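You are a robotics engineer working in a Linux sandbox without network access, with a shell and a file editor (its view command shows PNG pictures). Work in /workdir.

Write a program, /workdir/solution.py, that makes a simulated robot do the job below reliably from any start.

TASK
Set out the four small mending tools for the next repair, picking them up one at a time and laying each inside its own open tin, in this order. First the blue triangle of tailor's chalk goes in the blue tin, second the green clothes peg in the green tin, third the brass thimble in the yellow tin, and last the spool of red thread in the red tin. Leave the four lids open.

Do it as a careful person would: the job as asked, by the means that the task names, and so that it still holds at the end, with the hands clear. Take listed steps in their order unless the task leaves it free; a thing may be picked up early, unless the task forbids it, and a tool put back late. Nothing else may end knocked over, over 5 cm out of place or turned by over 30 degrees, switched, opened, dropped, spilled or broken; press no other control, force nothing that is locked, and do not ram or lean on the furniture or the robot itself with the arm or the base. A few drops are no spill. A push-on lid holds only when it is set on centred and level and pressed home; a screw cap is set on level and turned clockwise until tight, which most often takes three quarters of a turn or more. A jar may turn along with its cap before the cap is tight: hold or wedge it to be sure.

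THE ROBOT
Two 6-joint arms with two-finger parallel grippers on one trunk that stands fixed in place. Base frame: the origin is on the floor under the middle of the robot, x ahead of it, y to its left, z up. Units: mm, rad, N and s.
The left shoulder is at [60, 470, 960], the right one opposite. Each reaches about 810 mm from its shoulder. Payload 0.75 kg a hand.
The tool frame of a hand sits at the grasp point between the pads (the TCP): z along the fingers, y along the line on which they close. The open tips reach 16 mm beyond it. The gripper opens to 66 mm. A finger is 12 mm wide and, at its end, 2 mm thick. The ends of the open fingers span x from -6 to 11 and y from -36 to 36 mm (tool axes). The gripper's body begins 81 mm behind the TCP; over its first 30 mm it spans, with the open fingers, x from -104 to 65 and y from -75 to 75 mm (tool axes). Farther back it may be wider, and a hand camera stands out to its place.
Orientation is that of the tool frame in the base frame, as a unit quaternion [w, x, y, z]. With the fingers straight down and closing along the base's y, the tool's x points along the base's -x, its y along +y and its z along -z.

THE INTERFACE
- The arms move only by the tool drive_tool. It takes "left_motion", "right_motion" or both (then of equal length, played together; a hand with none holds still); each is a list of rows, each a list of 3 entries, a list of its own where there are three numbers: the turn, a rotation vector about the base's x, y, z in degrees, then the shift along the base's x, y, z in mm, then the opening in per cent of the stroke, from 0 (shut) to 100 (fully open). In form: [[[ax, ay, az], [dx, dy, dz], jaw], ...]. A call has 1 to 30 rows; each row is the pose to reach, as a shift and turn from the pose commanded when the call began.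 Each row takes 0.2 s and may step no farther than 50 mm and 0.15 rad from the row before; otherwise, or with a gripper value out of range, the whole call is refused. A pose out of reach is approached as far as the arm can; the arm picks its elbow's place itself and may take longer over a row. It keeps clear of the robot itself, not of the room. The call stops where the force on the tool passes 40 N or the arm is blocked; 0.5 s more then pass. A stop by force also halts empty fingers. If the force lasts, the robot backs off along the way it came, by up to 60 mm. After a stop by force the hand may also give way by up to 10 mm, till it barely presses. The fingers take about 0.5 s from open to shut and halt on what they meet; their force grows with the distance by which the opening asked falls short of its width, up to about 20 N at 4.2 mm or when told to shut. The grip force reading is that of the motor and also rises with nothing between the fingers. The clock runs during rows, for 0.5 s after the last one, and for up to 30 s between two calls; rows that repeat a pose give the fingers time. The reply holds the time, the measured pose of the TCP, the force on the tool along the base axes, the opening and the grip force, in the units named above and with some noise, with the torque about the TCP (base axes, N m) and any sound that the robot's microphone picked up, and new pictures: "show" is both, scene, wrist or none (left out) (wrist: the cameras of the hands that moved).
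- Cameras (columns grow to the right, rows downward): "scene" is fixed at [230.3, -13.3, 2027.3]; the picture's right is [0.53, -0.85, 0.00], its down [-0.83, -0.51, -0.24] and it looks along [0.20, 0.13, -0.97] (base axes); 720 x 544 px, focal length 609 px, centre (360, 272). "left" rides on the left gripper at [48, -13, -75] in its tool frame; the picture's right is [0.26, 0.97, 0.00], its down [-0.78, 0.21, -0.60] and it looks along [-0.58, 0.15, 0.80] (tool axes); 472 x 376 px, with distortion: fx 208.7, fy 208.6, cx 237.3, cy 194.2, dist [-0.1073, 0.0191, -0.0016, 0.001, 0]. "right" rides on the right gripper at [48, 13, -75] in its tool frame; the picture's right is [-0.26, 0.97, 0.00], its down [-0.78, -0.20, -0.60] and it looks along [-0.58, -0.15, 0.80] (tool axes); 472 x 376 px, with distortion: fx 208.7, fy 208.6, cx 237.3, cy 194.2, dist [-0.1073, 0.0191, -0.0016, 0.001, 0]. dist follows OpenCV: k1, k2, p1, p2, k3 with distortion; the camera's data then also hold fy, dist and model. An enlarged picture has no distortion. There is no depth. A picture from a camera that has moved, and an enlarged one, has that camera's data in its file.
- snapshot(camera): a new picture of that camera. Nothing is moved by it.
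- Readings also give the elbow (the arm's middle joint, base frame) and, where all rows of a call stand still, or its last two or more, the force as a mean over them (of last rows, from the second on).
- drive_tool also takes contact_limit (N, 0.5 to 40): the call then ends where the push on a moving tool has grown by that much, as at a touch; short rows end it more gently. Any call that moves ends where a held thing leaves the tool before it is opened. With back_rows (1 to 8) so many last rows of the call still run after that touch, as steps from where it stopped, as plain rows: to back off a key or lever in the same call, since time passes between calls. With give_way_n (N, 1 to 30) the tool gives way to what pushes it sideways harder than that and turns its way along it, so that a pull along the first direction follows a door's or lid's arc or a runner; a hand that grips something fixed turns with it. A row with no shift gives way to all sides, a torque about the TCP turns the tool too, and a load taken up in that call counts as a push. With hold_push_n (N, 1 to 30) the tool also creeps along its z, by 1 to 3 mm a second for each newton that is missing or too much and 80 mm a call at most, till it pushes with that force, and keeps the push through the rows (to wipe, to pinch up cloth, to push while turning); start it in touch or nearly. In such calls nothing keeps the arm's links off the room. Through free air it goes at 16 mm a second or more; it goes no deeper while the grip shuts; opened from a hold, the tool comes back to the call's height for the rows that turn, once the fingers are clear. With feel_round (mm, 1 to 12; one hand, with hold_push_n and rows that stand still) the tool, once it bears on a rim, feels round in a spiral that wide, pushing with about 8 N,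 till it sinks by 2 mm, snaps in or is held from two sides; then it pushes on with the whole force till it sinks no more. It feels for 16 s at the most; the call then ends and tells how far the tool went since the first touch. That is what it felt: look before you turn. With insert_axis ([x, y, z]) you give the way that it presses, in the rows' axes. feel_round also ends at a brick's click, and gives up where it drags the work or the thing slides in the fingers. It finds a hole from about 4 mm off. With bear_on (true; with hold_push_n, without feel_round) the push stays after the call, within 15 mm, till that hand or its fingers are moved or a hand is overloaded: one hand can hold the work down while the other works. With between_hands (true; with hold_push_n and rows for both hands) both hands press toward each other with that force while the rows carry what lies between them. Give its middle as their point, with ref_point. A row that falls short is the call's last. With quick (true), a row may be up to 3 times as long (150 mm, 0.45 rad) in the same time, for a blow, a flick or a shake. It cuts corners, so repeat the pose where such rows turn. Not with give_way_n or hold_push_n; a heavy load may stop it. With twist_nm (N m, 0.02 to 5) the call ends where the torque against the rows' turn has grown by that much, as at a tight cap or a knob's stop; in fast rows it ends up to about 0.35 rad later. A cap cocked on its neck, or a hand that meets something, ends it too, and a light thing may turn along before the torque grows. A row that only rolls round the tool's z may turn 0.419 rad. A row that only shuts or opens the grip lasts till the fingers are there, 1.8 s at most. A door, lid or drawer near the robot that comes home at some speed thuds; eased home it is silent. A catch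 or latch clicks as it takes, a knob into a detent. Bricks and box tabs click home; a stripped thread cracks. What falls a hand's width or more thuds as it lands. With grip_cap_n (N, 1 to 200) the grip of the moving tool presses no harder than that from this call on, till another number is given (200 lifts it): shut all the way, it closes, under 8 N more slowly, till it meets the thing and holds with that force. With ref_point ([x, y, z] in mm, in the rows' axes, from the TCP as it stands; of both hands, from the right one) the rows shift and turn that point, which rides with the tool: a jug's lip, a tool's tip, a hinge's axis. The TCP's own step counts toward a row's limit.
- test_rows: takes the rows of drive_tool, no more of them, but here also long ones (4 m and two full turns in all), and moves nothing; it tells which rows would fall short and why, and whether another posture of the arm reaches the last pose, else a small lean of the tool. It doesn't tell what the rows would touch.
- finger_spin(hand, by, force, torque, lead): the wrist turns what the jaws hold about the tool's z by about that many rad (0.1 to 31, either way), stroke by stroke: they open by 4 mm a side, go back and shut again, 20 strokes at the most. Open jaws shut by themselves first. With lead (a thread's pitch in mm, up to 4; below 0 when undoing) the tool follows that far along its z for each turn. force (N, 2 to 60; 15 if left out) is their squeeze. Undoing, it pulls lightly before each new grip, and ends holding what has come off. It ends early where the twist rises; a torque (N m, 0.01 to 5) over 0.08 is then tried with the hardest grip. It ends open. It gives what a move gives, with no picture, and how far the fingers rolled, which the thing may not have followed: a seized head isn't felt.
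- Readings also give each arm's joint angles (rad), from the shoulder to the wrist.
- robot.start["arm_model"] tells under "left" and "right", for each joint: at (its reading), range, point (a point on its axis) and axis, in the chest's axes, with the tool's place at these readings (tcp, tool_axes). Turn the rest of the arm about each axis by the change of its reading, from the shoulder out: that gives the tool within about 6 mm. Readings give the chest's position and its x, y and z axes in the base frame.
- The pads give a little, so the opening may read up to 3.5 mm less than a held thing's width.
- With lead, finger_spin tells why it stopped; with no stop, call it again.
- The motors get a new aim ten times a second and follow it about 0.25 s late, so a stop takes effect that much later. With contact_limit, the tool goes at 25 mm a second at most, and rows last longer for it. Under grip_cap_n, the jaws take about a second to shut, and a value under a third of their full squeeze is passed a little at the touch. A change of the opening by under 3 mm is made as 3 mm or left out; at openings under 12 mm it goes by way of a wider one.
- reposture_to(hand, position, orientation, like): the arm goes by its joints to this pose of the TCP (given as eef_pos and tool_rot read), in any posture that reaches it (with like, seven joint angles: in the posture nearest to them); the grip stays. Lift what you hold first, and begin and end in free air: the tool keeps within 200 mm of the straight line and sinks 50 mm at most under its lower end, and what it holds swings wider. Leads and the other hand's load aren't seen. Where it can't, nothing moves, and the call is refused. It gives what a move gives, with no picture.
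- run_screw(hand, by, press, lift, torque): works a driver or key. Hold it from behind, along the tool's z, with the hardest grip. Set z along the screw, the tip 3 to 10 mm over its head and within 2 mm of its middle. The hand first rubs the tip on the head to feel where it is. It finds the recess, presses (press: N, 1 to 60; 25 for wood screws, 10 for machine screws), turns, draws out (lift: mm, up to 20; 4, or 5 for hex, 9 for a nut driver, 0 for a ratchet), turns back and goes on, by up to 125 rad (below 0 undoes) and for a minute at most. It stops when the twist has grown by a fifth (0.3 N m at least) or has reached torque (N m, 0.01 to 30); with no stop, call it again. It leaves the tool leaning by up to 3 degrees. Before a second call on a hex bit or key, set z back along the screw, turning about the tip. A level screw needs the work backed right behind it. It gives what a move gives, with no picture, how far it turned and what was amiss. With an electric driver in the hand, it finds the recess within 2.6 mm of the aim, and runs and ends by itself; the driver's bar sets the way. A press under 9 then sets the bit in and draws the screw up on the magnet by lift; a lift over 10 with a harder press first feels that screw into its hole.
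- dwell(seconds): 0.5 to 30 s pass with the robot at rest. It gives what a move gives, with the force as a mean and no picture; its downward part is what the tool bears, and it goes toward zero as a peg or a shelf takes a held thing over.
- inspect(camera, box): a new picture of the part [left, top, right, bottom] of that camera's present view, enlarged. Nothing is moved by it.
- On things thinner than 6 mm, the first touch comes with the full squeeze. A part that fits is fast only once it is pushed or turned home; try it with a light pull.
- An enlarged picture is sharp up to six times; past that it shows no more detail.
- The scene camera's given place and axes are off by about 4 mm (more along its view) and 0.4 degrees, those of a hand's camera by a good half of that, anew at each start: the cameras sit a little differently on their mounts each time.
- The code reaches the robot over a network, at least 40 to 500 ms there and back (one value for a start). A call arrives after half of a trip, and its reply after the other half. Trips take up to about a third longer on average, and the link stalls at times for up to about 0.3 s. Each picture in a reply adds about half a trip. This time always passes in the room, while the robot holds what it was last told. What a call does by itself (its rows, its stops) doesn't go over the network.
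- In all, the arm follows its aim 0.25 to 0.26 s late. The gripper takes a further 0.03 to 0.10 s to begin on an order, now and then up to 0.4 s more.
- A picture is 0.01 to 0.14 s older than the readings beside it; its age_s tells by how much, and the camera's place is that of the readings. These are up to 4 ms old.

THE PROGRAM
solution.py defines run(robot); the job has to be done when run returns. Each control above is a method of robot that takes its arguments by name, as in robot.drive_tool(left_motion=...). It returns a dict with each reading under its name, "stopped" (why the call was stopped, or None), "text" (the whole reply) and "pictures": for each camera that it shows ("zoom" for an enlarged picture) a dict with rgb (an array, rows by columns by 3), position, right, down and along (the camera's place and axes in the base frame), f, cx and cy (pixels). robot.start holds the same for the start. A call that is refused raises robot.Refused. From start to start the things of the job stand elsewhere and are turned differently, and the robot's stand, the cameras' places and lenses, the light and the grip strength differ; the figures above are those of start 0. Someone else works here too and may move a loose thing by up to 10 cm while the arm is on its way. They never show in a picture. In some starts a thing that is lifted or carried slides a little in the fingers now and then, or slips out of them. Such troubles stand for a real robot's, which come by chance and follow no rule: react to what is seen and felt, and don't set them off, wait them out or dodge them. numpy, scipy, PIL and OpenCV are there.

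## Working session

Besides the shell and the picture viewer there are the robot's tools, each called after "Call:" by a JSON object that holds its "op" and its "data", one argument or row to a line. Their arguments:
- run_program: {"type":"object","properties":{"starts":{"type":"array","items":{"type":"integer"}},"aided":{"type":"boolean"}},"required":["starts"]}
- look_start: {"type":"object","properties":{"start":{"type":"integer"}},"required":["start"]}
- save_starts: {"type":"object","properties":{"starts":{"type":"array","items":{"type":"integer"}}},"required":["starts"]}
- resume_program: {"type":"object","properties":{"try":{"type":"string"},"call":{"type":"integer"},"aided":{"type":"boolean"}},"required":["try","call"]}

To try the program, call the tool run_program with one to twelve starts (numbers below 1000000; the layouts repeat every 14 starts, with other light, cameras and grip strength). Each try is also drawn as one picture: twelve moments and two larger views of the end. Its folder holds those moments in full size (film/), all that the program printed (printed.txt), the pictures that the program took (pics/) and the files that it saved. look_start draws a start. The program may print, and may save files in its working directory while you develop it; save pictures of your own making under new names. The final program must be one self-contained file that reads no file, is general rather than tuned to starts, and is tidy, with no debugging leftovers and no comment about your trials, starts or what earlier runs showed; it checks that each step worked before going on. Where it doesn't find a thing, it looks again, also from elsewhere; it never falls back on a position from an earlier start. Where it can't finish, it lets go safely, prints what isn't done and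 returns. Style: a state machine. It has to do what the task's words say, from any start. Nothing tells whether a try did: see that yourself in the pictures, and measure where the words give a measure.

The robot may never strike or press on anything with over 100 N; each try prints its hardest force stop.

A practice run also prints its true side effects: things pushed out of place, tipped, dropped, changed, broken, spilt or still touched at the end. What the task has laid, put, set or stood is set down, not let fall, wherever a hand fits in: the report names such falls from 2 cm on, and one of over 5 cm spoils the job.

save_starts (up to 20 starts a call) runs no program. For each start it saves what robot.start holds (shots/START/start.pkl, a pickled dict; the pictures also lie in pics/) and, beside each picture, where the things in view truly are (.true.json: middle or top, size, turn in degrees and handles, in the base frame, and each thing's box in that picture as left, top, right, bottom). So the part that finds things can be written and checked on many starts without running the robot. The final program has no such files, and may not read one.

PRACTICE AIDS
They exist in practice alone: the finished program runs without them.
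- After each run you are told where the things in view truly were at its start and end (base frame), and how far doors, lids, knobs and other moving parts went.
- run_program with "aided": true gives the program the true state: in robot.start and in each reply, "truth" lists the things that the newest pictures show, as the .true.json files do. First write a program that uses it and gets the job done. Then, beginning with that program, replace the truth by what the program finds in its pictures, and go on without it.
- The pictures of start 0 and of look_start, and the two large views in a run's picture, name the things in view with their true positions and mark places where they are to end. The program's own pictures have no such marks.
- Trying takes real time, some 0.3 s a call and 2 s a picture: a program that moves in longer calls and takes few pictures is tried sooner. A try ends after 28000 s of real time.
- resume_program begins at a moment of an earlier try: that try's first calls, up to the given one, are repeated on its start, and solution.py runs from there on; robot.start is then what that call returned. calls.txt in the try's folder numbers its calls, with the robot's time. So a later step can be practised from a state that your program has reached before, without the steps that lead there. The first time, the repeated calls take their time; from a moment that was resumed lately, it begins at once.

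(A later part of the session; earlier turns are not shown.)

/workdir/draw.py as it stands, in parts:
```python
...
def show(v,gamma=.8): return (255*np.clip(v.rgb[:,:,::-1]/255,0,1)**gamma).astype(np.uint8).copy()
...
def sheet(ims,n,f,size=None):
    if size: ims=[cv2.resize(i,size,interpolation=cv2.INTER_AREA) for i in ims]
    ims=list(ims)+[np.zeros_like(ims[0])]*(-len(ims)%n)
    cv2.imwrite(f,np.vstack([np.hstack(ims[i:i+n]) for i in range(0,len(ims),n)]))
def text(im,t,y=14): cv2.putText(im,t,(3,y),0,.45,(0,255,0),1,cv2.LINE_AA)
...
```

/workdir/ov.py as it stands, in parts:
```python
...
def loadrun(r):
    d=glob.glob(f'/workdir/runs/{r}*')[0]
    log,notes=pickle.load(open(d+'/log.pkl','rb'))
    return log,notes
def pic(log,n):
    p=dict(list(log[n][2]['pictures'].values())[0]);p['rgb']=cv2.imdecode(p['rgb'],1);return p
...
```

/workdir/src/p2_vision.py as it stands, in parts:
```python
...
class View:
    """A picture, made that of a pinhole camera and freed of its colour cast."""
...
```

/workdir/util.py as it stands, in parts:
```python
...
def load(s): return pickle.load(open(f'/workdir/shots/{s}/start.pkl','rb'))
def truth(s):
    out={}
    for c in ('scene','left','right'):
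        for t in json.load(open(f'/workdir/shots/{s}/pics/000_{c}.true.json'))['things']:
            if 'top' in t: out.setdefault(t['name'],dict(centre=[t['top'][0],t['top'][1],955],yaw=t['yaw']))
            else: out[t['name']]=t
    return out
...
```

```bash
cd /workdir && cat src/p6_job.py && cat dbg.py && cat ov.py
```

```text
# ----------------------------------------------------------------- the job

GOOD_TIN = 0.55
GOOD_MATCH = 0.65
ATTEMPTS = 6


class Bench:
    """The counter's level, the tins and the tools, as the scene camera shows them."""

    def __init__(self, robot):
        self.robot = robot
        self.level = None
        self.tins = {}
        self.sightings = {}
        self.view = None

    def survey(self):
        """Takes a new picture and finds the tins in it."""
        self.view = View(self.robot.snapshot(camera="scene")["pictures"]["scene"])
        if self.level is None:
            fits = [find_tin(self.view, tool.tin, self.robot.start["chest position"][2], 40) for tool in TOOLS]
            levels = [tin.pose[2, 3] for tin, quality in fits if quality > GOOD_TIN]
            if not levels:
                return
            self.level = float(np.median(levels))
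        for colour in (tool.tin for tool in TOOLS):
            tin, quality = self.tins.pop(colour, None), 0.0
            if tin is not None:
                tin, quality = refit_tin(self.view, tin, self.tins.values())
            if quality < GOOD_TIN:
                tin, quality = find_tin(self.view, colour, self.level)
            if quality >= GOOD_TIN:
                self.tins[colour] = tin

    def zoom(self, place, radius):
        """An enlarged view round a place."""
        size = np.array(self.view.clear.shape[::-1])
        half = radius * self.view.scale(place) * size / size[1]
        middle = np.clip(self.view.project(place), half, size - half)
        box = np.round(np.r_[middle - half, middle + half]).astype(int).tolist()
        return View(self.robot.inspect(camera="scene", box=box)["pictures"]["zoom"])

    def spot(self, tool):
        """What may be the tool on the counter, the likeliest first."""
        self.view.hide(tin_bodies(self.tins.values()), 2)
        tin = self.tins[tool.tin]
        found = spot_tool(self.view, evidence_of(self.view, tool), tool, self.level, tin.pose[:3, 3], 600)
        behind = [carry(inverse(tin.pose), [seen.position])[0, 0] > TIN_HALF[0] for seen in found]
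        return [seen for _, seen in sorted(zip(behind, found), key=lambda pair: pair[0]) if seen.match > 0.4]

    def locate(self, tool):
        """The tool on the counter, confirmed in an enlarged view, or None."""
        for rough in self.spot(tool)[:3]:
            view = self.zoom(rough.position, 80)
            view.hide(tin_bodies(self.tins.values()), 4)
            middle = view.project(rough.position + (0, 0, rough.shape.height / 2))
            seen = fit_tool(view, evidence_of(view, tool), tool, middle, self.level)
            if seen.match > GOOD_MATCH:
                return seen
        return None

    def room(self, but, opened=None):
        things = [seen for tool, seen in self.sightings.items() if tool is not but]
        return Room(self.level, list(self.tins.values()), things, opened)


class State(Enum):
    SURVEY = auto()
    APPROACH = auto()
    GRIP = auto()
    LIFT = auto()
    CARRY = auto()
    SET_DOWN = auto()
    RELEASE = auto()
    RECOVER = auto()
    END = auto()


class Job:
    """The state machine. Each state's method gives the next state or raises a Setback."""

    def __init__(self, robot):
        self.arms = [Arm(robot, side) for side in ("left", "right")]
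        self.bench = Bench(robot)
        self.waiting = list(TOOLS)
        self.attempts = dict.fromkeys(TOOLS, 0)
        self.undone = []
        self.arm = self.seen = self.plan = self.held = self.way = None

    @property
    def tool(self):
        return self.waiting[0]

    @property
    def tin(self):
        return self.bench.tins[self.tool.tin]

    @property
    def load(self):
        return carry(self.held, self.seen.shape.points)

    def run(self):
        state = State.SURVEY
        while state is not State.END:
            try:
                state = getattr(self, state.name.lower())()
            except Setback as setback:
                print(f"{state.name}: {setback}")
                state = State.RECOVER
        for line in self.undone:
            print("Not done:", line)

    def park(self, arm):
        """Brings a hand that is above the rims to its side, out of the scene camera's view."""
        rest = np.r_[arm.limb.shoulder + (220, 90 * arm.limb.outward, 190), 0, 0, 0]
        stance = arm.stance
        if np.linalg.norm((rest - stance)[:3]) < 40:
            return
        away = stance[:2] - arm.limb.shoulder[:2]
        high = np.r_[stance[:2] - unit(away) * max(np.linalg.norm(away) - 470, 0), max(stance[2], rest[2] - 30),
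                     stance[3], 0, 0]
        arm.go([high, rest], FAST, 30)

    def survey(self):
        for arm in self.arms:
            self.park(arm)
        self.bench.survey()
        if not self.waiting:
            return State.END
        self.attempts[self.tool] += 1
        if self.attempts[self.tool] > ATTEMPTS:
            self.undone.append(self.tool.name)
            self.waiting.pop(0)
            return State.SURVEY
        self.bench.sightings = {tool: found[0] for tool in self.waiting if (found := self.bench.spot(tool))}
        self.seen = self.bench.locate(self.tool)
        if self.seen is None:
            raise Setback("not found")
        rooms = self.bench.room(self.tool), self.bench.room(self.tool, self.tin)
        self.arm, self.plan = min(((arm, plan_grasp(arm.limb, self.seen, *rooms)) for arm in self.arms),
                                  key=lambda choice: choice[1].cost)
        return State.APPROACH

    def sight_tool(self):
        """Looks at the tool with the hand's camera, and gives it as seen from the corrected hand."""
        arm, known, tins = self.arm, self.seen, list(self.bench.tins.values())
        view = arm.look()
        arm.learn_from_tins(view, tins)
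        view.hide(tin_bodies(tins), 4)
        evidence = evidence_of(view, self.tool)
        level = known.position[2]
        found = spot_tool(view, evidence, self.tool, level, known.position, 50)
        if not found or found[0].match < GOOD_MATCH or found[0].shape is not known.shape:
            raise Setback("the tool is not where it was")
        pixel = view.project(found[0].position + (0, 0, known.shape.height / 2))
        if not arm.learn_from_tool(view, found[0], known):
            raise Setback("the tool has been moved")
        seen = fit_tool(view, evidence, self.tool, pixel, level)
        if known.shape.period:
            turns = np.round((known.yaw - seen.yaw) / known.shape.period)
            seen.pose = seen.pose @ pose_of(turn=(0, 0, turns * known.shape.period))
            if abs(wrap(known.yaw - seen.yaw)) > 15 * DEG:
                raise Setback("the tool has been turned")
        return seen

    def way_up(self, stance, load=None):
        shape = self.seen.shape
        return climb(self.arm.limb, self.bench.room(self.tool), stance, self.plan.opening, load,
                     shape.height + 10 - shape.grip_height)

    def approach(self):
        arm, plan, room = self.arm, self.plan, self.bench.room(self.tool)
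        facing = self.tin.pose[:3, 0]
        lookout = np.r_[self.seen.position - 45 * facing + (0, 0, 115), np.arctan2(facing[1], facing[0]), 0, 0]
        arm.jaw = STROKE
        arm.go([raised(lookout, arm.stance[2] - lookout[2] - 30), lookout], FAST, 20)
        way = self.way_up(plan.stance(self.sight_tool()))
        arm.jaw = plan.opening
        arm.go(route(arm.limb, room, arm.stance, raised(way[-1], 12), plan.opening), FAST, 12)
        way = self.way_up(plan.stance(self.sight_tool()))
        if not arm.sink(way[:0:-1], 12):
            raise Setback("the hand met something on its way down")
        return State.GRIP

    def grip(self):
        arm, plan, shape = self.arm, self.plan, self.seen.shape
        seen = self.sight_tool()
        for _ in range(3):
            stance = plan.stance(seen)
            arm.centre(stance, 2.5)
            if shape.grip_height:
                if not arm.sink([stance], 8):
                    raise Setback("the hand met something on its way down")
            else:
                arm.touch_down(stance)
                arm.learn_from_touch(seen.position[2])
            seen = self.sight_tool()
            ideal = inverse(hand_pose(plan.stance(seen))) @ seen.pose
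            actual = inverse(arm.pose) @ seen.pose
            miss = (actual - ideal)[:3, 3]
            if abs(miss[0]) < 2 and abs(miss[1]) < 4:
                break
        self.held = pose_of(miss * (1, 0, 1)) @ ideal
        arm.set_jaws(0)
        if not -6 < arm.opening - shape.width < 4:
            self.held = None
            raise Setback("the jaws did not close on the tool as planned")
        return State.LIFT

    def check_hold(self):
        if self.arm.opening < self.seen.shape.width / 2:
            raise Setback("the tool has slipped out")

    def lift(self):
        self.arm.rise(self.way_up(self.arm.stance, self.load)[1:])
        self.check_hold()
        return State.CARRY

    def plan_set_down(self):
        limb, room, shape = self.arm.limb, self.bench.room(self.tool, self.tin), self.seen.shape
        numbers, _ = optimise(lambda numbers: set_down_cost(limb, room, shape, self.held, numbers),
                              self.plan.set_down, set_down_start(limb, self.tin)[1] / 2)
        self.way = climb(limb, room, set_down_stance(self.tin, shape, self.held, numbers),
                         shape.span + RELEASE_GAP, self.load)

    def carry(self):
        arm, shape, room = self.arm, self.seen.shape, self.bench.room(self.tool)
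        self.plan_set_down()
        doorstep = raised(self.way[-1], 10)
        doorstep[:3] -= 100 * self.tin.pose[:3, 0]
        arm.go(route(arm.limb, room, arm.stance, doorstep, shape.width, self.load), FAST, 10)
        self.check_hold()
        view = arm.look(empty=False)
        held, match = fit_held(view, evidence_of(view, self.tool), shape, arm.pose, self.held)
        if match > GOOD_MATCH:
            self.held = held
            self.plan_set_down()
        arm.go([raised(self.way[-1], 10)], FAST, 8)
        return State.SET_DOWN

    def sight_tin(self):
        self.check_hold()
        view = self.arm.look(empty=False)
        view.hide([carry(self.arm.pose, self.load)], 8)
        if self.tin.colour not in self.arm.learn_from_tins(view, list(self.bench.tins.values())):
            raise Setback("the tin is not where it was")

    def set_down(self):
        arm = self.arm
        self.sight_tin()
        arm.centre(self.way[-1], 3)
        if not arm.sink([self.way[-1], (self.way[-1] + self.way[-2]) / 2], 12):
            raise Setback("the hand met something above the tin")
        self.sight_tin()
        arm.centre((self.way[-1] + self.way[-2]) / 2, 2)
        if not arm.sink(self.way[-2:0:-1], 10):
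            raise Setback("the hand met something in the tin")
        arm.touch_down(self.way[0])
        self.check_hold()
        return State.RELEASE

    def release(self):
        arm = self.arm
        arm.set_jaws(self.seen.shape.span + RELEASE_GAP)
        self.held = None
        arm.rise(climb(arm.limb, self.bench.room(self.tool, self.tin), arm.stance, arm.jaw, None, 8)[1:])
        arm.look()
        self.park(arm)
        self.bench.zoom(self.tin.pose[:3, 3], 90)
        self.waiting.pop(0)
        return State.SURVEY

    def recover(self):
        arm = self.arm
        if arm is not None:
            if self.held is None:
                arm.set_jaws(self.plan.opening)
            arm.rise([raised(arm.stance, 20), raised(arm.stance, 70)])
        self.held = None
        return State.SURVEY


def run(robot):
    Job(robot).run()
# ---- development only: records calls and what the program thought
import pickle, time, traceback
_plain_run = run
TRACE = []
def _t(*a): TRACE.append(' '.join(str(x) for x in a))
def _f(q): return '[%.1f %.1f %.1f y%.1f l%.1f,%.1f]' % (*q[:3], *np.degrees(q[3:]))
def _e(e): return '[%.1f %.1f %.1f | %.1f %.1f %.1f]' % (*e[:3], *np.degrees(e[3:]))
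def _pack(reply):
    r = {k: v for k, v in reply.items() if k not in ('pictures',)}
    r['pictures'] = {k: dict(p, rgb=cv2.imencode('.jpg', np.ascontiguousarray(p['rgb']), [cv2.IMWRITE_JPEG_QUALITY, 97, cv2.IMWRITE_JPEG_SAMPLING_FACTOR, cv2.IMWRITE_JPEG_SAMPLING_FACTOR_444])[1]) for k, p in (reply.get('pictures') or {}).items()}
    return r
class _Rec:
    def __init__(s, robot): s.r = robot; s.start = robot.start; s.Refused = robot.Refused; s.log = [('start', {}, _pack(robot.start))]
    def __getattr__(s, name):
        def call(**kw):
            reply = getattr(s.r, name)(**kw); s.log.append((name, kw, _pack(reply))); n = len(s.log) - 1
            if name == 'drive_tool':
                for h in ('left', 'right'):
                    if h + '_motion' in kw:
                        m = kw[h + '_motion']
                        _t(' ', n, h[0], 't%.0f' % reply['t'], len(m), np.round(m[-1][0], 1).tolist(), np.round(m[-1][1], 1).tolist(), '->', reply[h + '_eef_pos'], 'F', reply[h + '_force'], 'o', reply[h + '_opening'], reply['stopped'] or '')
            else: _t(' ', n, name, kw)
            return reply
        return call
NOTES = []
def _wrap(owner, name, say):
    f = owner[name] if isinstance(owner, dict) else getattr(owner, name)
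    def g(*a, **k):
        try: r = f(*a, **k)
        except Setback as s: _t('!!', name, s); raise
        say(r, *a, **k); return r
    if isinstance(owner, dict): owner[name] = g
    else: setattr(owner, name, g)
def _n(): return len(_REC.log) - 1
def _s(s): return 'None' if s is None else '%s#%d (%.1f %.1f %.1f) y%.0f m%.2f' % (s.tool.look, s.tool.shapes.index(s.shape), *s.position, s.yaw / DEG, s.match)
def _draw(kind, view, bodies): NOTES.append((_n(), kind, view.pose.copy(), [np.asarray(b) for b in bodies]))
def _tins(r, arm, view, tins):
    w = np.exp((arm.mount_votes - arm.mount_votes.max()) / 0.03)
    _t('tins', r, 'err', _e(arm.limb.error), 'sd', _e(np.sqrt(np.diag(arm.doubt))), 'mount', (w @ MOUNT_SHIFTS / w.sum()).round(1), 'at', _f(arm.stance))
    _draw('tins', view, tin_bodies(tins)); _draw('fingers', view, [carry(arm.pose, b) for b in finger_bodies(arm.opening)])
_wrap(Arm, 'learn_from_tins', _tins)
_wrap(globals(), 'align_tins', lambda r, view, tins, *a, **k: len(tins) > 1 and _t('  align', {c[0]: (r.count[c], round(float(r.found[c]), 2)) for c in r.count if r.count[c]}))
_wrap(Arm, 'learn_from_tool', lambda r, arm, view, seen, known: _t('tool', r, _s(seen), 'miss', (seen.position - known.position).round(1), 'err', _e(arm.limb.error)))
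_wrap(Arm, 'learn_from_touch', lambda r, arm, level: _t('touch err', _e(arm.limb.error)))
_wrap(Arm, 'touch_down', lambda r, arm, stance: _t('touched; off by', _f(arm.stance - arm.limb.unwound(stance))))
_wrap(globals(), 'fit_tool', lambda r, view, *a, **k: _draw('tool', view, [carry(r.pose, r.shape.points)]))
def _held(r, view, ev, shape, hand, held):
    _t('held shift', (r[0] - held)[:3, 3].round(1), 'turn', np.degrees(turn_between(held, r[0])).round(1), 'm%.2f' % r[1]); _draw('tool', view, [carry(hand @ r[0], shape.points)]); _draw('prior', view, [carry(hand @ held, shape.points)])
_wrap(globals(), 'fit_held', _held)
_wrap(Bench, 'locate', lambda r, b, *a: _t('locate', _s(r)))
_wrap(Bench, 'survey', lambda r, b: _t('level', b.level, {c[0]: (*t.pose[:2, 3].round(1).tolist(), round(float(np.degrees(np.arctan2(t.pose[1, 0], t.pose[0, 0]))), 1)) for c, t in b.tins.items()}))
_wrap(globals(), 'plan_grasp', lambda r, limb, *a: _t('plan', limb.outward, 'c%.0f' % r.cost, np.degrees(r.grasp[:3]).round(), r.grasp[3].round(), r.opening, _f(r.set_down)))
_wrap(Job, 'sight_tool', lambda r, j: _t('sight', _s(r), 'in hand', (inverse(j.arm.pose) @ r.pose - inverse(hand_pose(j.plan.stance(r))) @ r.pose)[:3, 3].round(1)))
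for _st in State:
    if _st is not State.END: _wrap(Job, _st.name.lower(), lambda r, j, _st=_st: _t('==', _st.name, '->', r.name))
def run(robot):
    global _REC
    _REC = _Rec(robot); t0 = time.process_time()
    try: _plain_run(_REC)
    except Exception: print(traceback.format_exc()[-900:]); _t(traceback.format_exc())
    finally:
        print('calls', len(_REC.log), 'cpu %.0f' % (time.process_time() - t0))
        pickle.dump((_REC.log, NOTES), open('log.pkl', 'wb')); open('trace.txt', 'w').write('\n'.join(TRACE) + '\n')
# python3 ov.py RUN n1 n2 ... : overlays -> v/ov.png
import sys,pickle,glob
from draw import *
def loadrun(r):
    d=glob.glob(f'/workdir/runs/{r}*')[0]
    log,notes=pickle.load(open(d+'/log.pkl','rb'))
    return log,notes
def pic(log,n):
    p=dict(list(log[n][2]['pictures'].values())[0]);p['rgb']=cv2.imdecode(p['rgb'],1);return p
COL=dict(tins=(0,255,255),fingers=(255,128,0),tool=(255,0,255),prior=(0,0,255))
if __name__=='__main__':
    log,notes=loadrun(sys.argv[1]);ims=[];plain='-p' in sys.argv
    ns=[int(a) for a in sys.argv[2:] if a[0]!='-']
    for n in ns:
        v=View(pic(log,n));im=show(v,.7)
        for m,kind,pose,bodies in notes:
            if m==n and not plain:
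                v.pose=pose
                for b in bodies: poly(im,v.outline(b),COL[kind])
        im=cv2.resize(im,(550,438),interpolation=cv2.INTER_AREA);text(im,str(n));ims.append(im)
    sheet(ims,min(3,len(ims)),'v/ov.png')
```

```bash
cd /workdir && cat draw.py util.py evm.py && sed -n 1,95p runs/006_start3/trace.txt | cut -c1-170
```

```text
from lib import *
def show(v,gamma=.8): return (255*np.clip(v.rgb[:,:,::-1]/255,0,1)**gamma).astype(np.uint8).copy()
def dots(im,uv,c=(255,0,255),r=1):
    for u in uv:
        if np.abs(u).max()<3000: cv2.circle(im,(int(u[0]*16),int(u[1]*16)),int(r*16),c,-1,cv2.LINE_AA,4)
def poly(im,o,c=(0,255,255)):
    if o is not None: cv2.polylines(im,[(o*16).astype(np.int32)],True,c,1,cv2.LINE_AA,4)
def sheet(ims,n,f,size=None):
    if size: ims=[cv2.resize(i,size,interpolation=cv2.INTER_AREA) for i in ims]
    ims=list(ims)+[np.zeros_like(ims[0])]*(-len(ims)%n)
    cv2.imwrite(f,np.vstack([np.hstack(ims[i:i+n]) for i in range(0,len(ims),n)]))
def text(im,t,y=14): cv2.putText(im,t,(3,y),0,.45,(0,255,0),1,cv2.LINE_AA)
def scatter(x,y,c=None,title='',size=(290,230)):
    im=np.full((size[1],size[0],3),255,np.uint8);x=np.asarray(x,float);y=np.asarray(y,float)
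    lo=np.array([x.min(),y.min()]);hi=np.array([x.max(),y.max()])+1e-9
    P=lambda a,b:(int(8+(a-lo[0])/(hi[0]-lo[0])*(size[0]-16)),int(size[1]-16-(b-lo[1])/(hi[1]-lo[1])*(size[1]-34)))
    cv2.line(im,P(lo[0],0),P(hi[0],0),(200,200,200));cv2.line(im,P(0,lo[1]),P(0,hi[1]),(200,200,200))
    c=np.zeros(len(x)) if c is None else (c-c.min())/(np.ptp(c)+1e-9)
    for a,b,k in zip(x,y,c): cv2.circle(im,P(a,b),2,(int(255*(1-k)),0,int(255*k)),-1)
    cv2.putText(im,'%s y %.2f..%.2f'%(title,lo[1],hi[1]),(2,11),0,.42,(0,0,0),1,cv2.LINE_AA);cv2.putText(im,'x %.1f..%.1f'%(lo[0],hi[0]),(2,size[1]-3),0,.42,(0,0,0),1,cv2.LINE_AA)
    return im
import json,pickle,numpy as np,cv2
def load(s): return pickle.load(open(f'/workdir/shots/{s}/start.pkl','rb'))
def truth(s):
    out={}
    for c in ('scene','left','right'):
        for t in json.load(open(f'/workdir/shots/{s}/pics/000_{c}.true.json'))['things']:
            if 'top' in t: out.setdefault(t['name'],dict(centre=[t['top'][0],t['top'][1],955],yaw=t['yaw']))
            else: out[t['name']]=t
    return out
def proj(p,X):
    X=np.atleast_2d(np.array(X,float))
    R=np.array([p['right'],p['down'],p['along']],float)
    c=(X-np.array(p['position']))@R.T
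    x=c[:,0]/c[:,2];y=c[:,1]/c[:,2]
    if p.get('dist') is not None:
        k1,k2,p1,p2,k3=p['dist'];r2=x*x+y*y;g=1+k1*r2+k2*r2**2+k3*r2**3
        x,y=x*g+2*p1*x*y+p2*(r2+2*x*x),y*g+p1*(r2+2*y*y)+2*p2*x*y
    return np.c_[p['f']*x+p['cx'],p.get('fy',p['f'])*y+p['cy']]
import sys
from ov import *
def likeness(view,look):
    rgb = cv2.GaussianBlur(view.rgb, (0, 0), 0.7);red, green, blue = cv2.split(rgb);bright = rgb.max(axis=2) + 25
    if look=='blue': return (blue - np.maximum(red, green)) / bright / 0.2
    if look=='green': return (green - np.maximum(red, blue)) / bright / 0.13
    if look=='brass': return (np.minimum(red, 1.3 * green) - blue) / bright / 0.3
    return (red - np.maximum(green, blue)) / bright / 0.18
log,notes=loadrun('006');ims=[]
for n,look,c in((145,'brass',(305,175)),(218,'spool',(290,195)),(6,'blue',(265,185)),(84,'green',(275,215))):
    v=View(pic(log,n));L=likeness(v,look);sl=np.s_[c[1]-80:c[1]+80,c[0]-80:c[0]+80]
    ims+=[cv2.resize(show(v,.7)[sl],(320,320))]
    ims+=[cv2.resize(cv2.applyColorMap(np.clip(L[sl]*85,0,255).astype(np.uint8),cv2.COLORMAP_JET),(320,320),interpolation=0)]
sheet(ims,4,'v/ov.png')
  1 l t4 16 [-0.6, -0.3, -0.0] [14.7, 448.9, -4.4] -> [276.7, 557.5, 1168.5] F [-8.9, -5.0, -10.9] o 66.0 
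  2 r t8 15 [0.6, -0.3, -0.1] [19.6, -438.5, -5.6] -> [278.2, -559.4, 1171.3] F [-9.3, 5.1, -10.6] o 66.0 
  3 snapshot {'camera': 'scene'}
level 920.8324095418814 {'b': (431.3, 253.3, np.float64(-0.1)), 'g': (430.9, 92.9, np.float64(0.0)), 'y': (430.6, -66.7, np.float64(-0.2)), 'r': (430.1, -226.8, np.float6
  4 inspect {'camera': 'scene', 'box': [292, 378, 422, 476]}
locate blue#0 (294.6 254.2 920.8) y41 m0.92
plan 1.0 c14 [270.  11.   0.] 0.0 61.0 [437.7 265.7 -0.3 y183.8 l8.7,-10.1]
plan -1.0 c1195 [330.  43.  -8.] 0.0 61.0 [428.8 209.7 45.2 y236.0 l48.5,-36.6]
== SURVEY -> APPROACH
  5 l t17 13 [1.5, -0.3, 0.0] [-24.1, -303.2, -116.2] -> [257.0, 259.3, 1054.4] F [8.2, -7.1, 6.9] o 66.0 
  6 snapshot {'camera': 'left'}
  align {'b': (145, np.float64(0.94)), 'g': (9, np.float64(1.0))}
tins ['blue'] err [-2.3 -4.1 -4.2 | -0.1 0.9 0.9] sd [1.0 3.4 2.5 | 0.6 0.6 0.8] mount [ 3.  -2.  -1.6] at [251.5 255.5 1033.0 y1.0 l1.2,1.1]
tool True blue#0 (294.1 253.1 920.8) y40 m0.90 miss [-0.6 -1.1  0. ] err [-2.2 -3.4 -4.2 | -0.2 0.9 0.8]
sight blue#0 (294.1 253.5 920.8) y39 m0.90 in hand [-44.4 -12.  110.2]
  7 l t22 20 [13.6, 5.1, -134.0] [28.8, -1.5, -23.0] -> [284.9, 258.6, 1035.0] F [1.3, -1.4, 7.4] o 60.9 
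  8 l t23 1 [1.4, 0.4, -6.6] [1.5, 0.3, -1.2] -> [285.9, 259.3, 1034.0] F [-1.3, 0.9, 5.0] o 60.9 
  9 snapshot {'camera': 'left'}
  align {'b': (41, np.float64(1.0)), 'g': (32, np.float64(0.97))}
tins ['blue', 'green'] err [-4.7 -3.3 -3.7 | -0.6 1.9 0.8] sd [2.5 3.0 2.4 | 1.0 0.8 0.6] mount [ 3.  -2.  -1.7] at [287.4 258.3 1014.8 y-140.2 l6.7,-5.9]
tool True blue#0 (293.9 253.4 920.8) y41 m0.90 miss [-0.7 -0.9  0. ] err [-4.7 -3.0 -3.8 | -0.7 1.9 0.8]
sight blue#0 (293.9 253.6 920.8) y40 m0.90 in hand [-12.4   3.6  91.9]
  10 l t24 2 [0.5, -2.0, 0.3] [1.1, -0.3, -12.2] -> [288.5, 258.1, 1022.2] F [1.6, -1.7, 7.7] o 60.9 
  11 l t25 2 [-0.1, -0.8, 0.5] [0.6, -0.8, -12.1] -> [288.9, 256.8, 1010.5] F [3.0, -1.1, 8.8] o 60.9 
  12 l t26 2 [0.2, 0.2, -0.2] [0.2, 0.5, -12.0] -> [289.2, 257.6, 999.1] F [-0.3, -2.9, 8.1] o 60.9 
  13 l t27 2 [-0.2, 0.2, 0.3] [-0.1, -0.3, -12.0] -> [289.1, 257.6, 987.1] F [0.5, -2.2, 6.9] o 60.9 
  14 l t28 2 [-0.1, 0.1, 0.4] [0.0, -0.3, -12.0] -> [288.8, 257.2, 975.1] F [0.1, -3.3, 7.5] o 60.9 
  15 l t29 2 [0.1, -0.2, -0.1] [0.3, 0.1, -12.0] -> [289.2, 257.3, 962.9] F [0.7, -2.1, 8.1] o 60.9 
  16 l t30 1 [0.3, -0.4, -0.2] [-0.1, 0.0, -4.9] -> [290.8, 258.1, 957.9] F [1.8, -0.3, 6.9] o 60.9 
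== APPROACH -> GRIP
  17 snapshot {'camera': 'left'}
  align {'b': (15, 0.0), 'g': (8, 0.0)}
tins [] err [-4.7 -3.0 -3.8 | -0.7 1.9 0.8] sd [2.8 3.2 2.8 | 1.2 1.0 1.0] mount [ 3.  -2.  -1.7] at [293.1 257.8 939.3 y-139.2 l7.7,-8.9]
tool True blue#0 (294.1 253.4 920.8) y40 m0.94 miss [-0.5 -0.9  0. ] err [-4.4 -2.5 -4.1 | -0.8 1.9 0.7]
sight blue#0 (294.4 253.8 920.8) y40 m0.95 in hand [-5.6 -2.5 16.4]
  18 l t31 1 [0.0, -0.0, 0.0] [-3.2, 0.5, 0.0] -> [287.8, 258.4, 955.4] F [3.4, -3.6, 6.7] o 60.9 
  19 l t32 1 [-0.5, 0.0, -0.9] [1.5, -1.2, -8.0] -> [287.7, 257.1, 949.7] F [0.7, -2.1, 6.6] o 60.9 
  20 l t33 1 [0.0, 0.3, -0.1] [1.6, 0.1, -2.5] -> [288.3, 256.4, 947.6] F [-1.3, -0.9, 5.6] o 60.9 
  21 l t34 1 [0.0, 0.1, 0.1] [0.4, 0.3, -2.5] -> [288.5, 256.4, 944.9] F [-0.6, -1.5, 6.4] o 60.9 
  22 l t35 1 [0.1, 0.2, 0.2] [0.6, 0.6, -2.5] -> [288.8, 257.3, 941.7] F [-2.0, 0.1, 4.4] o 60.9 
  23 l t35 1 [-0.3, -0.3, 0.3] [0.5, -0.1, -2.5] -> [290.1, 256.9, 941.4] F [0.1, -4.0, 14.1] o 61.2 
  24 l t36 1 [-0.0, 0.0, 0.0] [0.0, 0.0, 2.7] -> [290.1, 256.9, 941.4] F [-2.4, -0.6, 8.9] o 61.2 
touched; off by [0.7 -0.3 0.1 y-0.1 l-0.1,0.1]
touch err [-4.4 -2.5 -4.3 | -0.8 1.9 0.7]
  25 snapshot {'camera': 'left'}
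  align {'b': (13, 0.0), 'g': (5, 0.0)}
tins [] err [-4.4 -2.5 -4.3 | -0.8 1.9 0.7] sd [2.1 2.2 1.1 | 1.2 1.0 1.0] mount [ 3.  -2.  -1.9] at [292.8 256.9 922.0 y-140.1 l7.2,-8.6]
tool True blue#0 (295.0 253.5 920.8) y40 m0.96 miss [ 0.4 -0.7  0. ] err [-4.6 -2.2 -4.3 | -0.8 1.9 0.7]
sight blue#0 (294.9 253.8 920.8) y40 m0.96 in hand [-0.5 -2.5  0.1]
  26 l t38 3 [0.0, 0.0, 0.0] [0.0, 0.0, 0.0] -> [290.4, 257.1, 941.4] F [-3.6, 3.1, 5.9] o 37.1 
== GRIP -> LIFT
  27 l t39 2 [-0.0, 0.0, -0.0] [-0.0, 0.0, 17.0] -> [288.5, 260.4, 946.8] F [-2.6, 1.9, -9.2] o 37.1 
  28 l t40 2 [-1.5, -1.0, 0.0] [1.9, -3.3, 11.6] -> [290.8, 256.4, 956.5] F [0.5, -0.5, -9.5] o 37.1 
  29 l t42 8 [-0.3, -0.2, -0.0] [-0.4, 0.7, 61.2] -> [291.6, 256.1, 1017.2] F [-0.3, -0.3, -10.0] o 37.1 
== LIFT -> CARRY
  30 l t44 6 [9.6, 3.7, -35.7] [37.8, 6.8, 14.1] -> [327.8, 261.3, 1039.7] F [-10.1, 9.8, -7.7] o 37.1 
  31 snapshot {'camera': 'left'}
held shift [-0.3  0.   1.4] turn [ 0.  -1.9 -0. ] m0.96
  32 l t46 4 [-1.9, -0.0, -1.5] [100.0, 1.1, -7.9] -> [425.7, 262.8, 1031.5] F [-14.4, 8.7, -5.2] o 37.1 
== CARRY -> SET_DOWN
  33 snapshot {'camera': 'left'}
  align {'b': (72, np.float64(0.78)), 'g': (27, np.float64(0.81))}
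tins ['blue', 'green'] err [-4.7 -3.0 -5.8 | -0.9 1.5 0.9] sd [0.5 1.0 0.7 | 0.8 0.6 0.2] mount [ 3.  -2.  -1.9] at [429.0 259.1 1010.4 y-177.5 l5.4,-10.2]
  34 l t48 2 [-0.2, -0.1, -0.4] [2.1, 1.0, -12.0] -> [432.2, 262.5, 1025.3] F [2.3, -3.2, 7.2] o 37.1 
  35 l t48 1 [0.6, 0.8, 0.0] [-2.7, -1.1, -9.2] -> [430.0, 264.2, 1014.9] F [3.4, -1.7, 7.8] o 37.1 
  36 snapshot {'camera': 'left'}
  align {'b': (69, np.float64(0.94)), 'g': (18, np.float64(0.94))}
tins ['blue'] err [-5.0 -3.3 -5.6 | -0.8 1.6 1.0] sd [0.3 0.7 0.5 | 0.6 0.5 0.2] mount [ 3.  -2.  -1.9] at [432.6 260.0 993.7 y-177.7 l5.3,-10.4]
  37 l t49 1 [-0.1, 0.0, -0.0] [-1.2, -0.0, -10.0] -> [428.1, 263.7, 1004.8] F [3.4, -2.0, 7.6] o 37.1 
  38 l t50 1 [-0.1, -0.0, 0.3] [2.5, -2.2, -10.0] -> [429.3, 261.3, 994.3] F [2.1, -2.9, 7.2] o 37.1 
  39 l t51 1 [0.1, -0.2, 0.8] [2.2, 0.2, -10.0] -> [432.1, 259.8, 984.5] F [2.9, -2.2, 7.2] o 37.1 
  40 l t52 1 [-0.0, -0.0, -0.2] [0.4, 1.9, -10.0] -> [432.9, 260.8, 974.0] F [1.5, -3.2, 5.9] o 37.1 
  41 l t53 1 [-0.2, 0.2, 0.1] [0.6, 1.2, -8.4] -> [434.0, 263.0, 965.9] F [2.5, -2.4, 7.2] o 37.1 
  42 l t54 1 [-0.2, 0.2, 0.1] [2.0, -0.2, -8.0] -> [435.4, 262.9, 958.7] F [2.8, -2.5, 7.2] o 37.1 
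  43 l t54 1 [-0.2, 0.2, 0.1] [0.8, -0.1, -2.0] -> [436.1, 263.0, 956.7] F [2.3, -2.2, 7.0] o 37.1 
  44 l t55 1 [0.0, 0.1, -0.0] [0.0, -0.1, -2.5] -> [436.1, 263.4, 954.8] F [1.7, -2.3, 6.6] o 37.1 
  45 l t56 1 [-0.1, 0.0, -0.1] [0.1, -0.6, -2.5] -> [435.8, 263.4, 953.5] F [1.8, -3.6, 7.1] o 37.1 
  46 l t57 1 [-0.0, -0.1, -0.1] [0.4, -0.6, -2.5] -> [436.3, 263.2, 950.1] F [1.4, -1.5, 6.6] o 37.1 
  47 l t58 1 [-0.0, -0.2, 0.0] [-0.1, -0.4, -2.5] -> [436.9, 262.6, 948.1] F [2.3, -1.1, 8.4] o 37.1 
  48 l t59 1 [-0.0, -0.2, -0.2] [-0.7, 0.2, -2.5] -> [437.4, 262.4, 947.1] F [7.0, -5.9, 15.9] o 37.1 
  49 l t60 1 [0.1, 0.2, -0.1] [-1.2, 0.4, -2.5] -> [437.5, 262.4, 946.9] F [9.3, -6.1, 17.6] o 37.1 
  50 l t60 1 [-0.0, 0.0, -0.0] [-0.0, -0.0, 4.3] -> [437.4, 262.3, 946.9] F [2.4, -0.3, 9.1] o 37.1 
touched; off by [1.4 -0.6 -4.3 y0.1 l-0.3,-0.6]
== SET_DOWN -> RELEASE
  51 l t63 3 [0.0, 0.0, 0.0] [0.0, 0.0, 0.0] -> [438.0, 263.2, 947.5] F [-0.5, 0.1, 1.7] o 47.9 
  52 l t64 1 [0.0, -0.0, 0.0] [-0.0, 0.0, 8.0] -> [435.9, 264.3, 947.5] F [-1.9, 3.5, -2.2] o 48.3 
  53 l t64 1 [-0.4, -0.6, -0.3] [2.1, -1.1, 8.0] -> [435.1, 263.9, 950.6] F [-7.8, 5.8, -7.5] o 48.3 
  54 l t65 1 [-0.6, -1.1, 0.0] [2.9, -0.7, 4.9] -> [437.3, 262.5, 953.6] F [-5.8, 5.0, -7.0] o 48.3 
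  55 l t68 10 [-0.1, -2.3, 1.6] [-1.5, -0.4, 67.0] -> [440.0, 261.8, 1013.1] F [-0.6, 2.1, -9.8] o 48.3 
  56 l t69 1 [-0.3, -0.3, -0.1] [-4.2, 0.3, 7.5] -> [436.6, 262.3, 1022.0] F [2.1, -1.2, -7.9] o 48.3 
  57 snapshot {'camera': 'left'}
  58 l t74 20 [-18.8, 1.1, 116.1] [-98.5, 199.8, 139.9] -> [342.2, 459.3, 1176.0] F [15.0, -1.3, 11.0] o 48.3 
  59 l t76 8 [-1.6, -0.8, 58.6] [-51.7, 103.0, 10.1] -> [291.7, 563.3, 1186.8] F [9.3, 2.4, 5.8] o 48.3 
  60 inspect {'camera': 'scene', 'box': [203, 395, 350, 506]}
== RELEASE -> SURVEY
```

```bash
cd /workdir && python3 - <<'P'
from util import *
from draw import *
ims=[]
for s in (0,1,2,5,6,12):
    v=View(load(s)['pictures']['scene']);im=show(v,.6);text(im,str(s));ims.append(im)
sheet(ims,3,'v/ov.png',(560,423))
import pickle
log,_=pickle.load(open('runs/006_start3/log.pkl','rb'))
for n,(a,k,r) in enumerate(log):
    if 'reach' in r.get('text','') and n: print(n,r['text'][:330]);break
for s in range(14):
    t=truth(s);print(s,{k.split()[-1][:5]+k[:1]:np.round(v['centre'][:2]).astype(int).tolist() for k,v in t.items() if 'centre' in v and ('lid' not in k) and ('tin' not in k or 'blue' in k)})
P
```

```text
179 t: 243.0
left_eef_pos: [288.1, 563.9, 1169.4]
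left_tool_rot: [0.008, 0.009, 1.0, -0.001]
left_force: [1.5, 0.9, 0.1]
left_moment: [0.02, -0.02, -0.03]
left_opening: 38.8
left_finger_force: 0.0
left_joint angles: [-0.396, -0.316, 0.0, 1.527, 0.007, 1.918, -0.41]
left_elbow: [26.0, 456.0, 1264.0]
right_eef_pos: [283.2, -41.5, 1143
0 {'chalkt': [451, 352], 'tinb': [585, 310], 'pegc': [479, 140], 'thimbt': [452, -13], 'spoolt': [475, -130], 'agp': [471, 143]}
1 {'chalkt': [377, 45], 'tinb': [485, 110], 'pegc': [388, -55], 'thimbt': [375, -200], 'spoolt': [375, -330], 'cellr': [461, 541], 'agp': [392, -63], 'alarml': [433, 700]}
2 {'chalkt': [401, 179], 'tinb': [535, 160], 'pegc': [439, -3], 'thimbt': [425, -150], 'spoolt': [425, -280], 'cellr': [512, 591], 'agp': [447, -8]}
3 {'chalkt': [295, 253], 'tinb': [435, 260], 'pegc': [306, 90], 'thimbt': [325, -50], 'spoolt': [325, -180], 'agp': [307, 98]}
4 {'chalkt': [322, 177], 'tinb': [435, 260], 'pegc': [314, 92], 'thimbt': [325, -50], 'spoolt': [325, -180], 'agp': [313, 101]}
5 {'chalkt': [337, 298], 'tinb': [435, 210], 'pegc': [329, 40], 'thimbt': [325, -100], 'spoolt': [325, -230], 'agp': [321, 43], 'cellr': [361, 641]}
6 {'chalkt': [332, 200], 'tinb': [435, 160], 'pegc': [342, -4], 'thimbt': [325, -150], 'spoolt': [325, -280], 'cellr': [411, 591], 'agp': [349, -9]}
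7 {'chalkt': [375, 198], 'tinb': [485, 210], 'pegc': [379, 40], 'thimbt': [375, -100], 'spoolt': [388, -228], 'agp': [371, 43], 'cellr': [461, 641]}
8 {'chalkt': [398, 251], 'tinb': [485, 210], 'pegc': [379, 40], 'thimbt': [347, -116], 'spoolt': [375, -230], 'cellr': [461, 641], 'agp': [371, 43]}
9 {'chalkt': [239, 150], 'tinb': [385, 210], 'pegc': [279, 40], 'thimbt': [275, -100], 'spoolt': [284, -227], 'agp': [271, 43]}
10 {'chalkt': [366, 266], 'tinb': [485, 210], 'pegc': [367, 40], 'thimbt': [375, -100], 'spoolt': [375, -230], 'agp': [359, 43]}
11 {'chalkt': [335, 331], 'tinb': [435, 260], 'pegc': [303, 93], 'thimbt': [325, -50], 'spoolt': [325, -180], 'agp': [311, 90]}
12 {'chalkt': [336, 256], 'tinb': [435, 160], 'pegc': [299, -8], 'thimbt': [325, -150], 'spoolt': [325, -280], 'cellr': [411, 591], 'agp': [308, -7]}
13 {'chalkt': [347, 297], 'tinb': [435, 260], 'pegc': [329, 90], 'thimbt': [325, -50], 'spoolt': [325, -180], 'agp': [321, 93]}
```

View /workdir/v/ov.png

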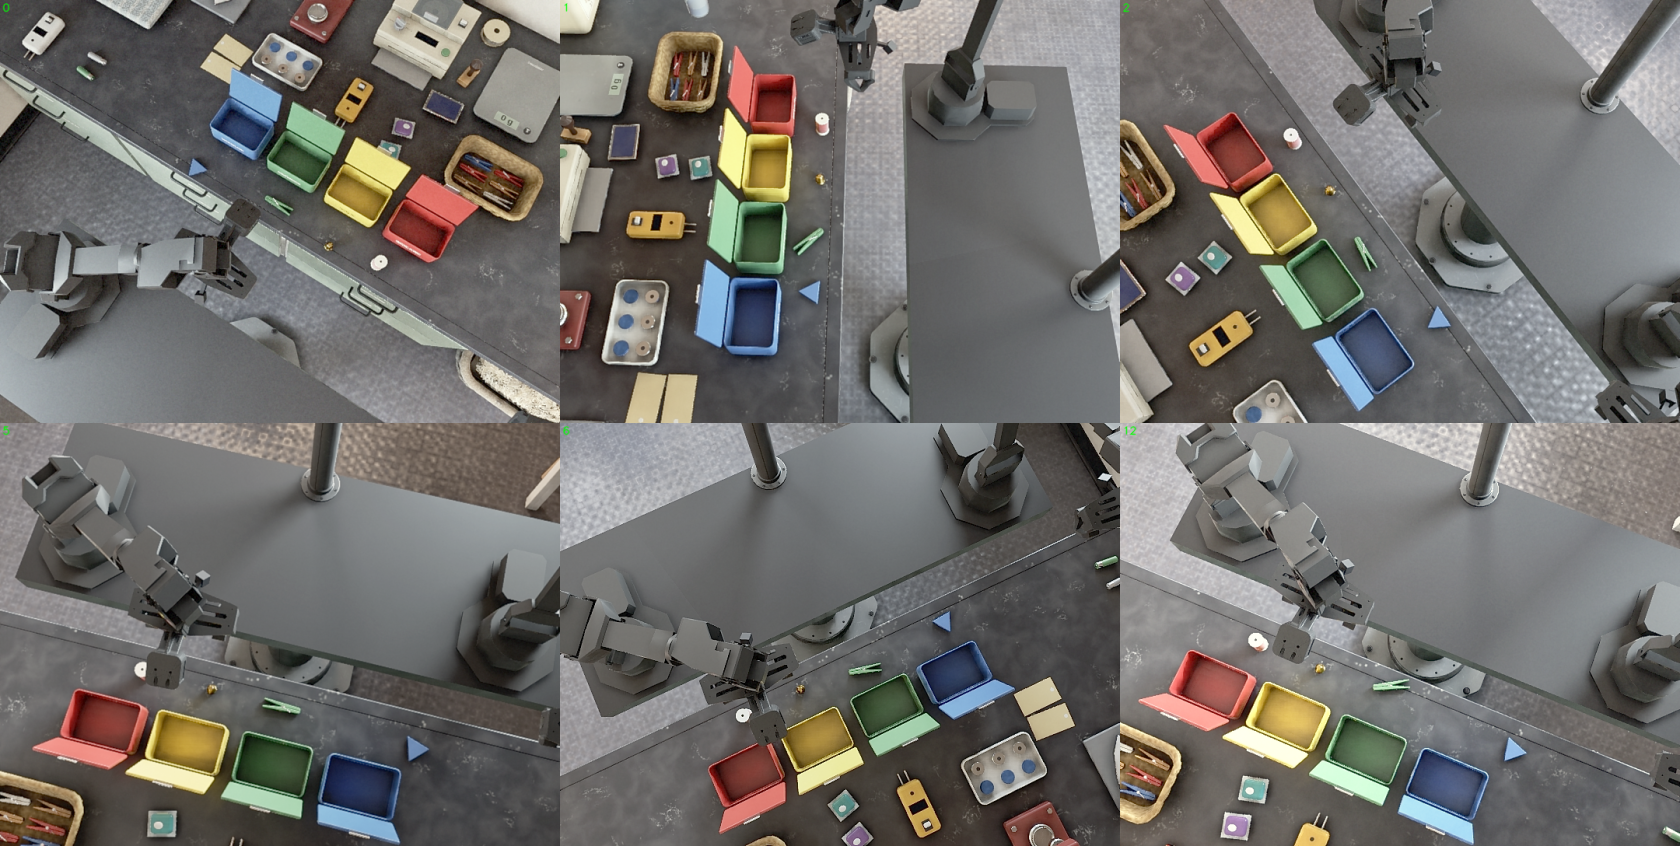

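```bash
cd /workdir && python3 - <<'P'
from ov import *
log,notes=loadrun('006')
t=log[179][2]['text'];i=t.find('reach');print(repr(t[i-200:i+200]));print(list(log[179][2].keys())[-8:])
def likeness(view,look):
    rgb = cv2.GaussianBlur(view.rgb, (0, 0), 0.7);red, green, blue = cv2.split(rgb);bright = rgb.max(axis=2) + 25
    if look=='blue': c=(blue - np.maximum(red, green))
    if look=='green': c=(green - np.maximum(red, blue))
    if look=='brass': c=(np.minimum(red, 1.3 * green) - blue)
    if look=='spool': c=(red - np.maximum(green, blue))
    return c,bright-25
ims=[]
for n,look,c in((145,'brass',(305,175)),(218,'spool',(290,195)),(6,'blue',(265,185)),(84,'green',(275,215))):
    v=View(pic(log,n));C,B=likeness(v,look);sl=np.s_[c[1]-80:c[1]+80,c[0]-80:c[0]+80]
    ims+=[cv2.resize(show(v,.7)[sl],(280,280))]
    for M in (C*2,B): ims+=[cv2.resize(cv2.applyColorMap(np.clip(M[sl],0,255).astype(np.uint8),cv2.COLORMAP_JET),(280,280),interpolation=0)]
sheet(ims,6,'v/ov.png')
P
```

```text
"ight_moment: [5.26, -2.7, -0.01]\nright_opening: 66.0\nright_finger_force: 0.1\nright_joint angles: [1.084, 0.651, 0.0, 0.272, 0.017, 2.145, 1.126]\nright_elbow: [167.1, -267.0, 1162.0]\nright hand out of reach, approached as far as the arm can: row 16 (row 16: joint 5 at its end (1 is at the shoulder); short by 7.0 mm and 0.0 rad)\nright joints allow a turn about the tool's z of: [1.92, -4.189]\nchest p"
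['right_joint angles', 'right_elbow', 'right hand out of reach, approached as far as the arm can', "right joints allow a turn about the tool's z of", 'chest position', 'chest axes', 'truth', 'pictures']
```

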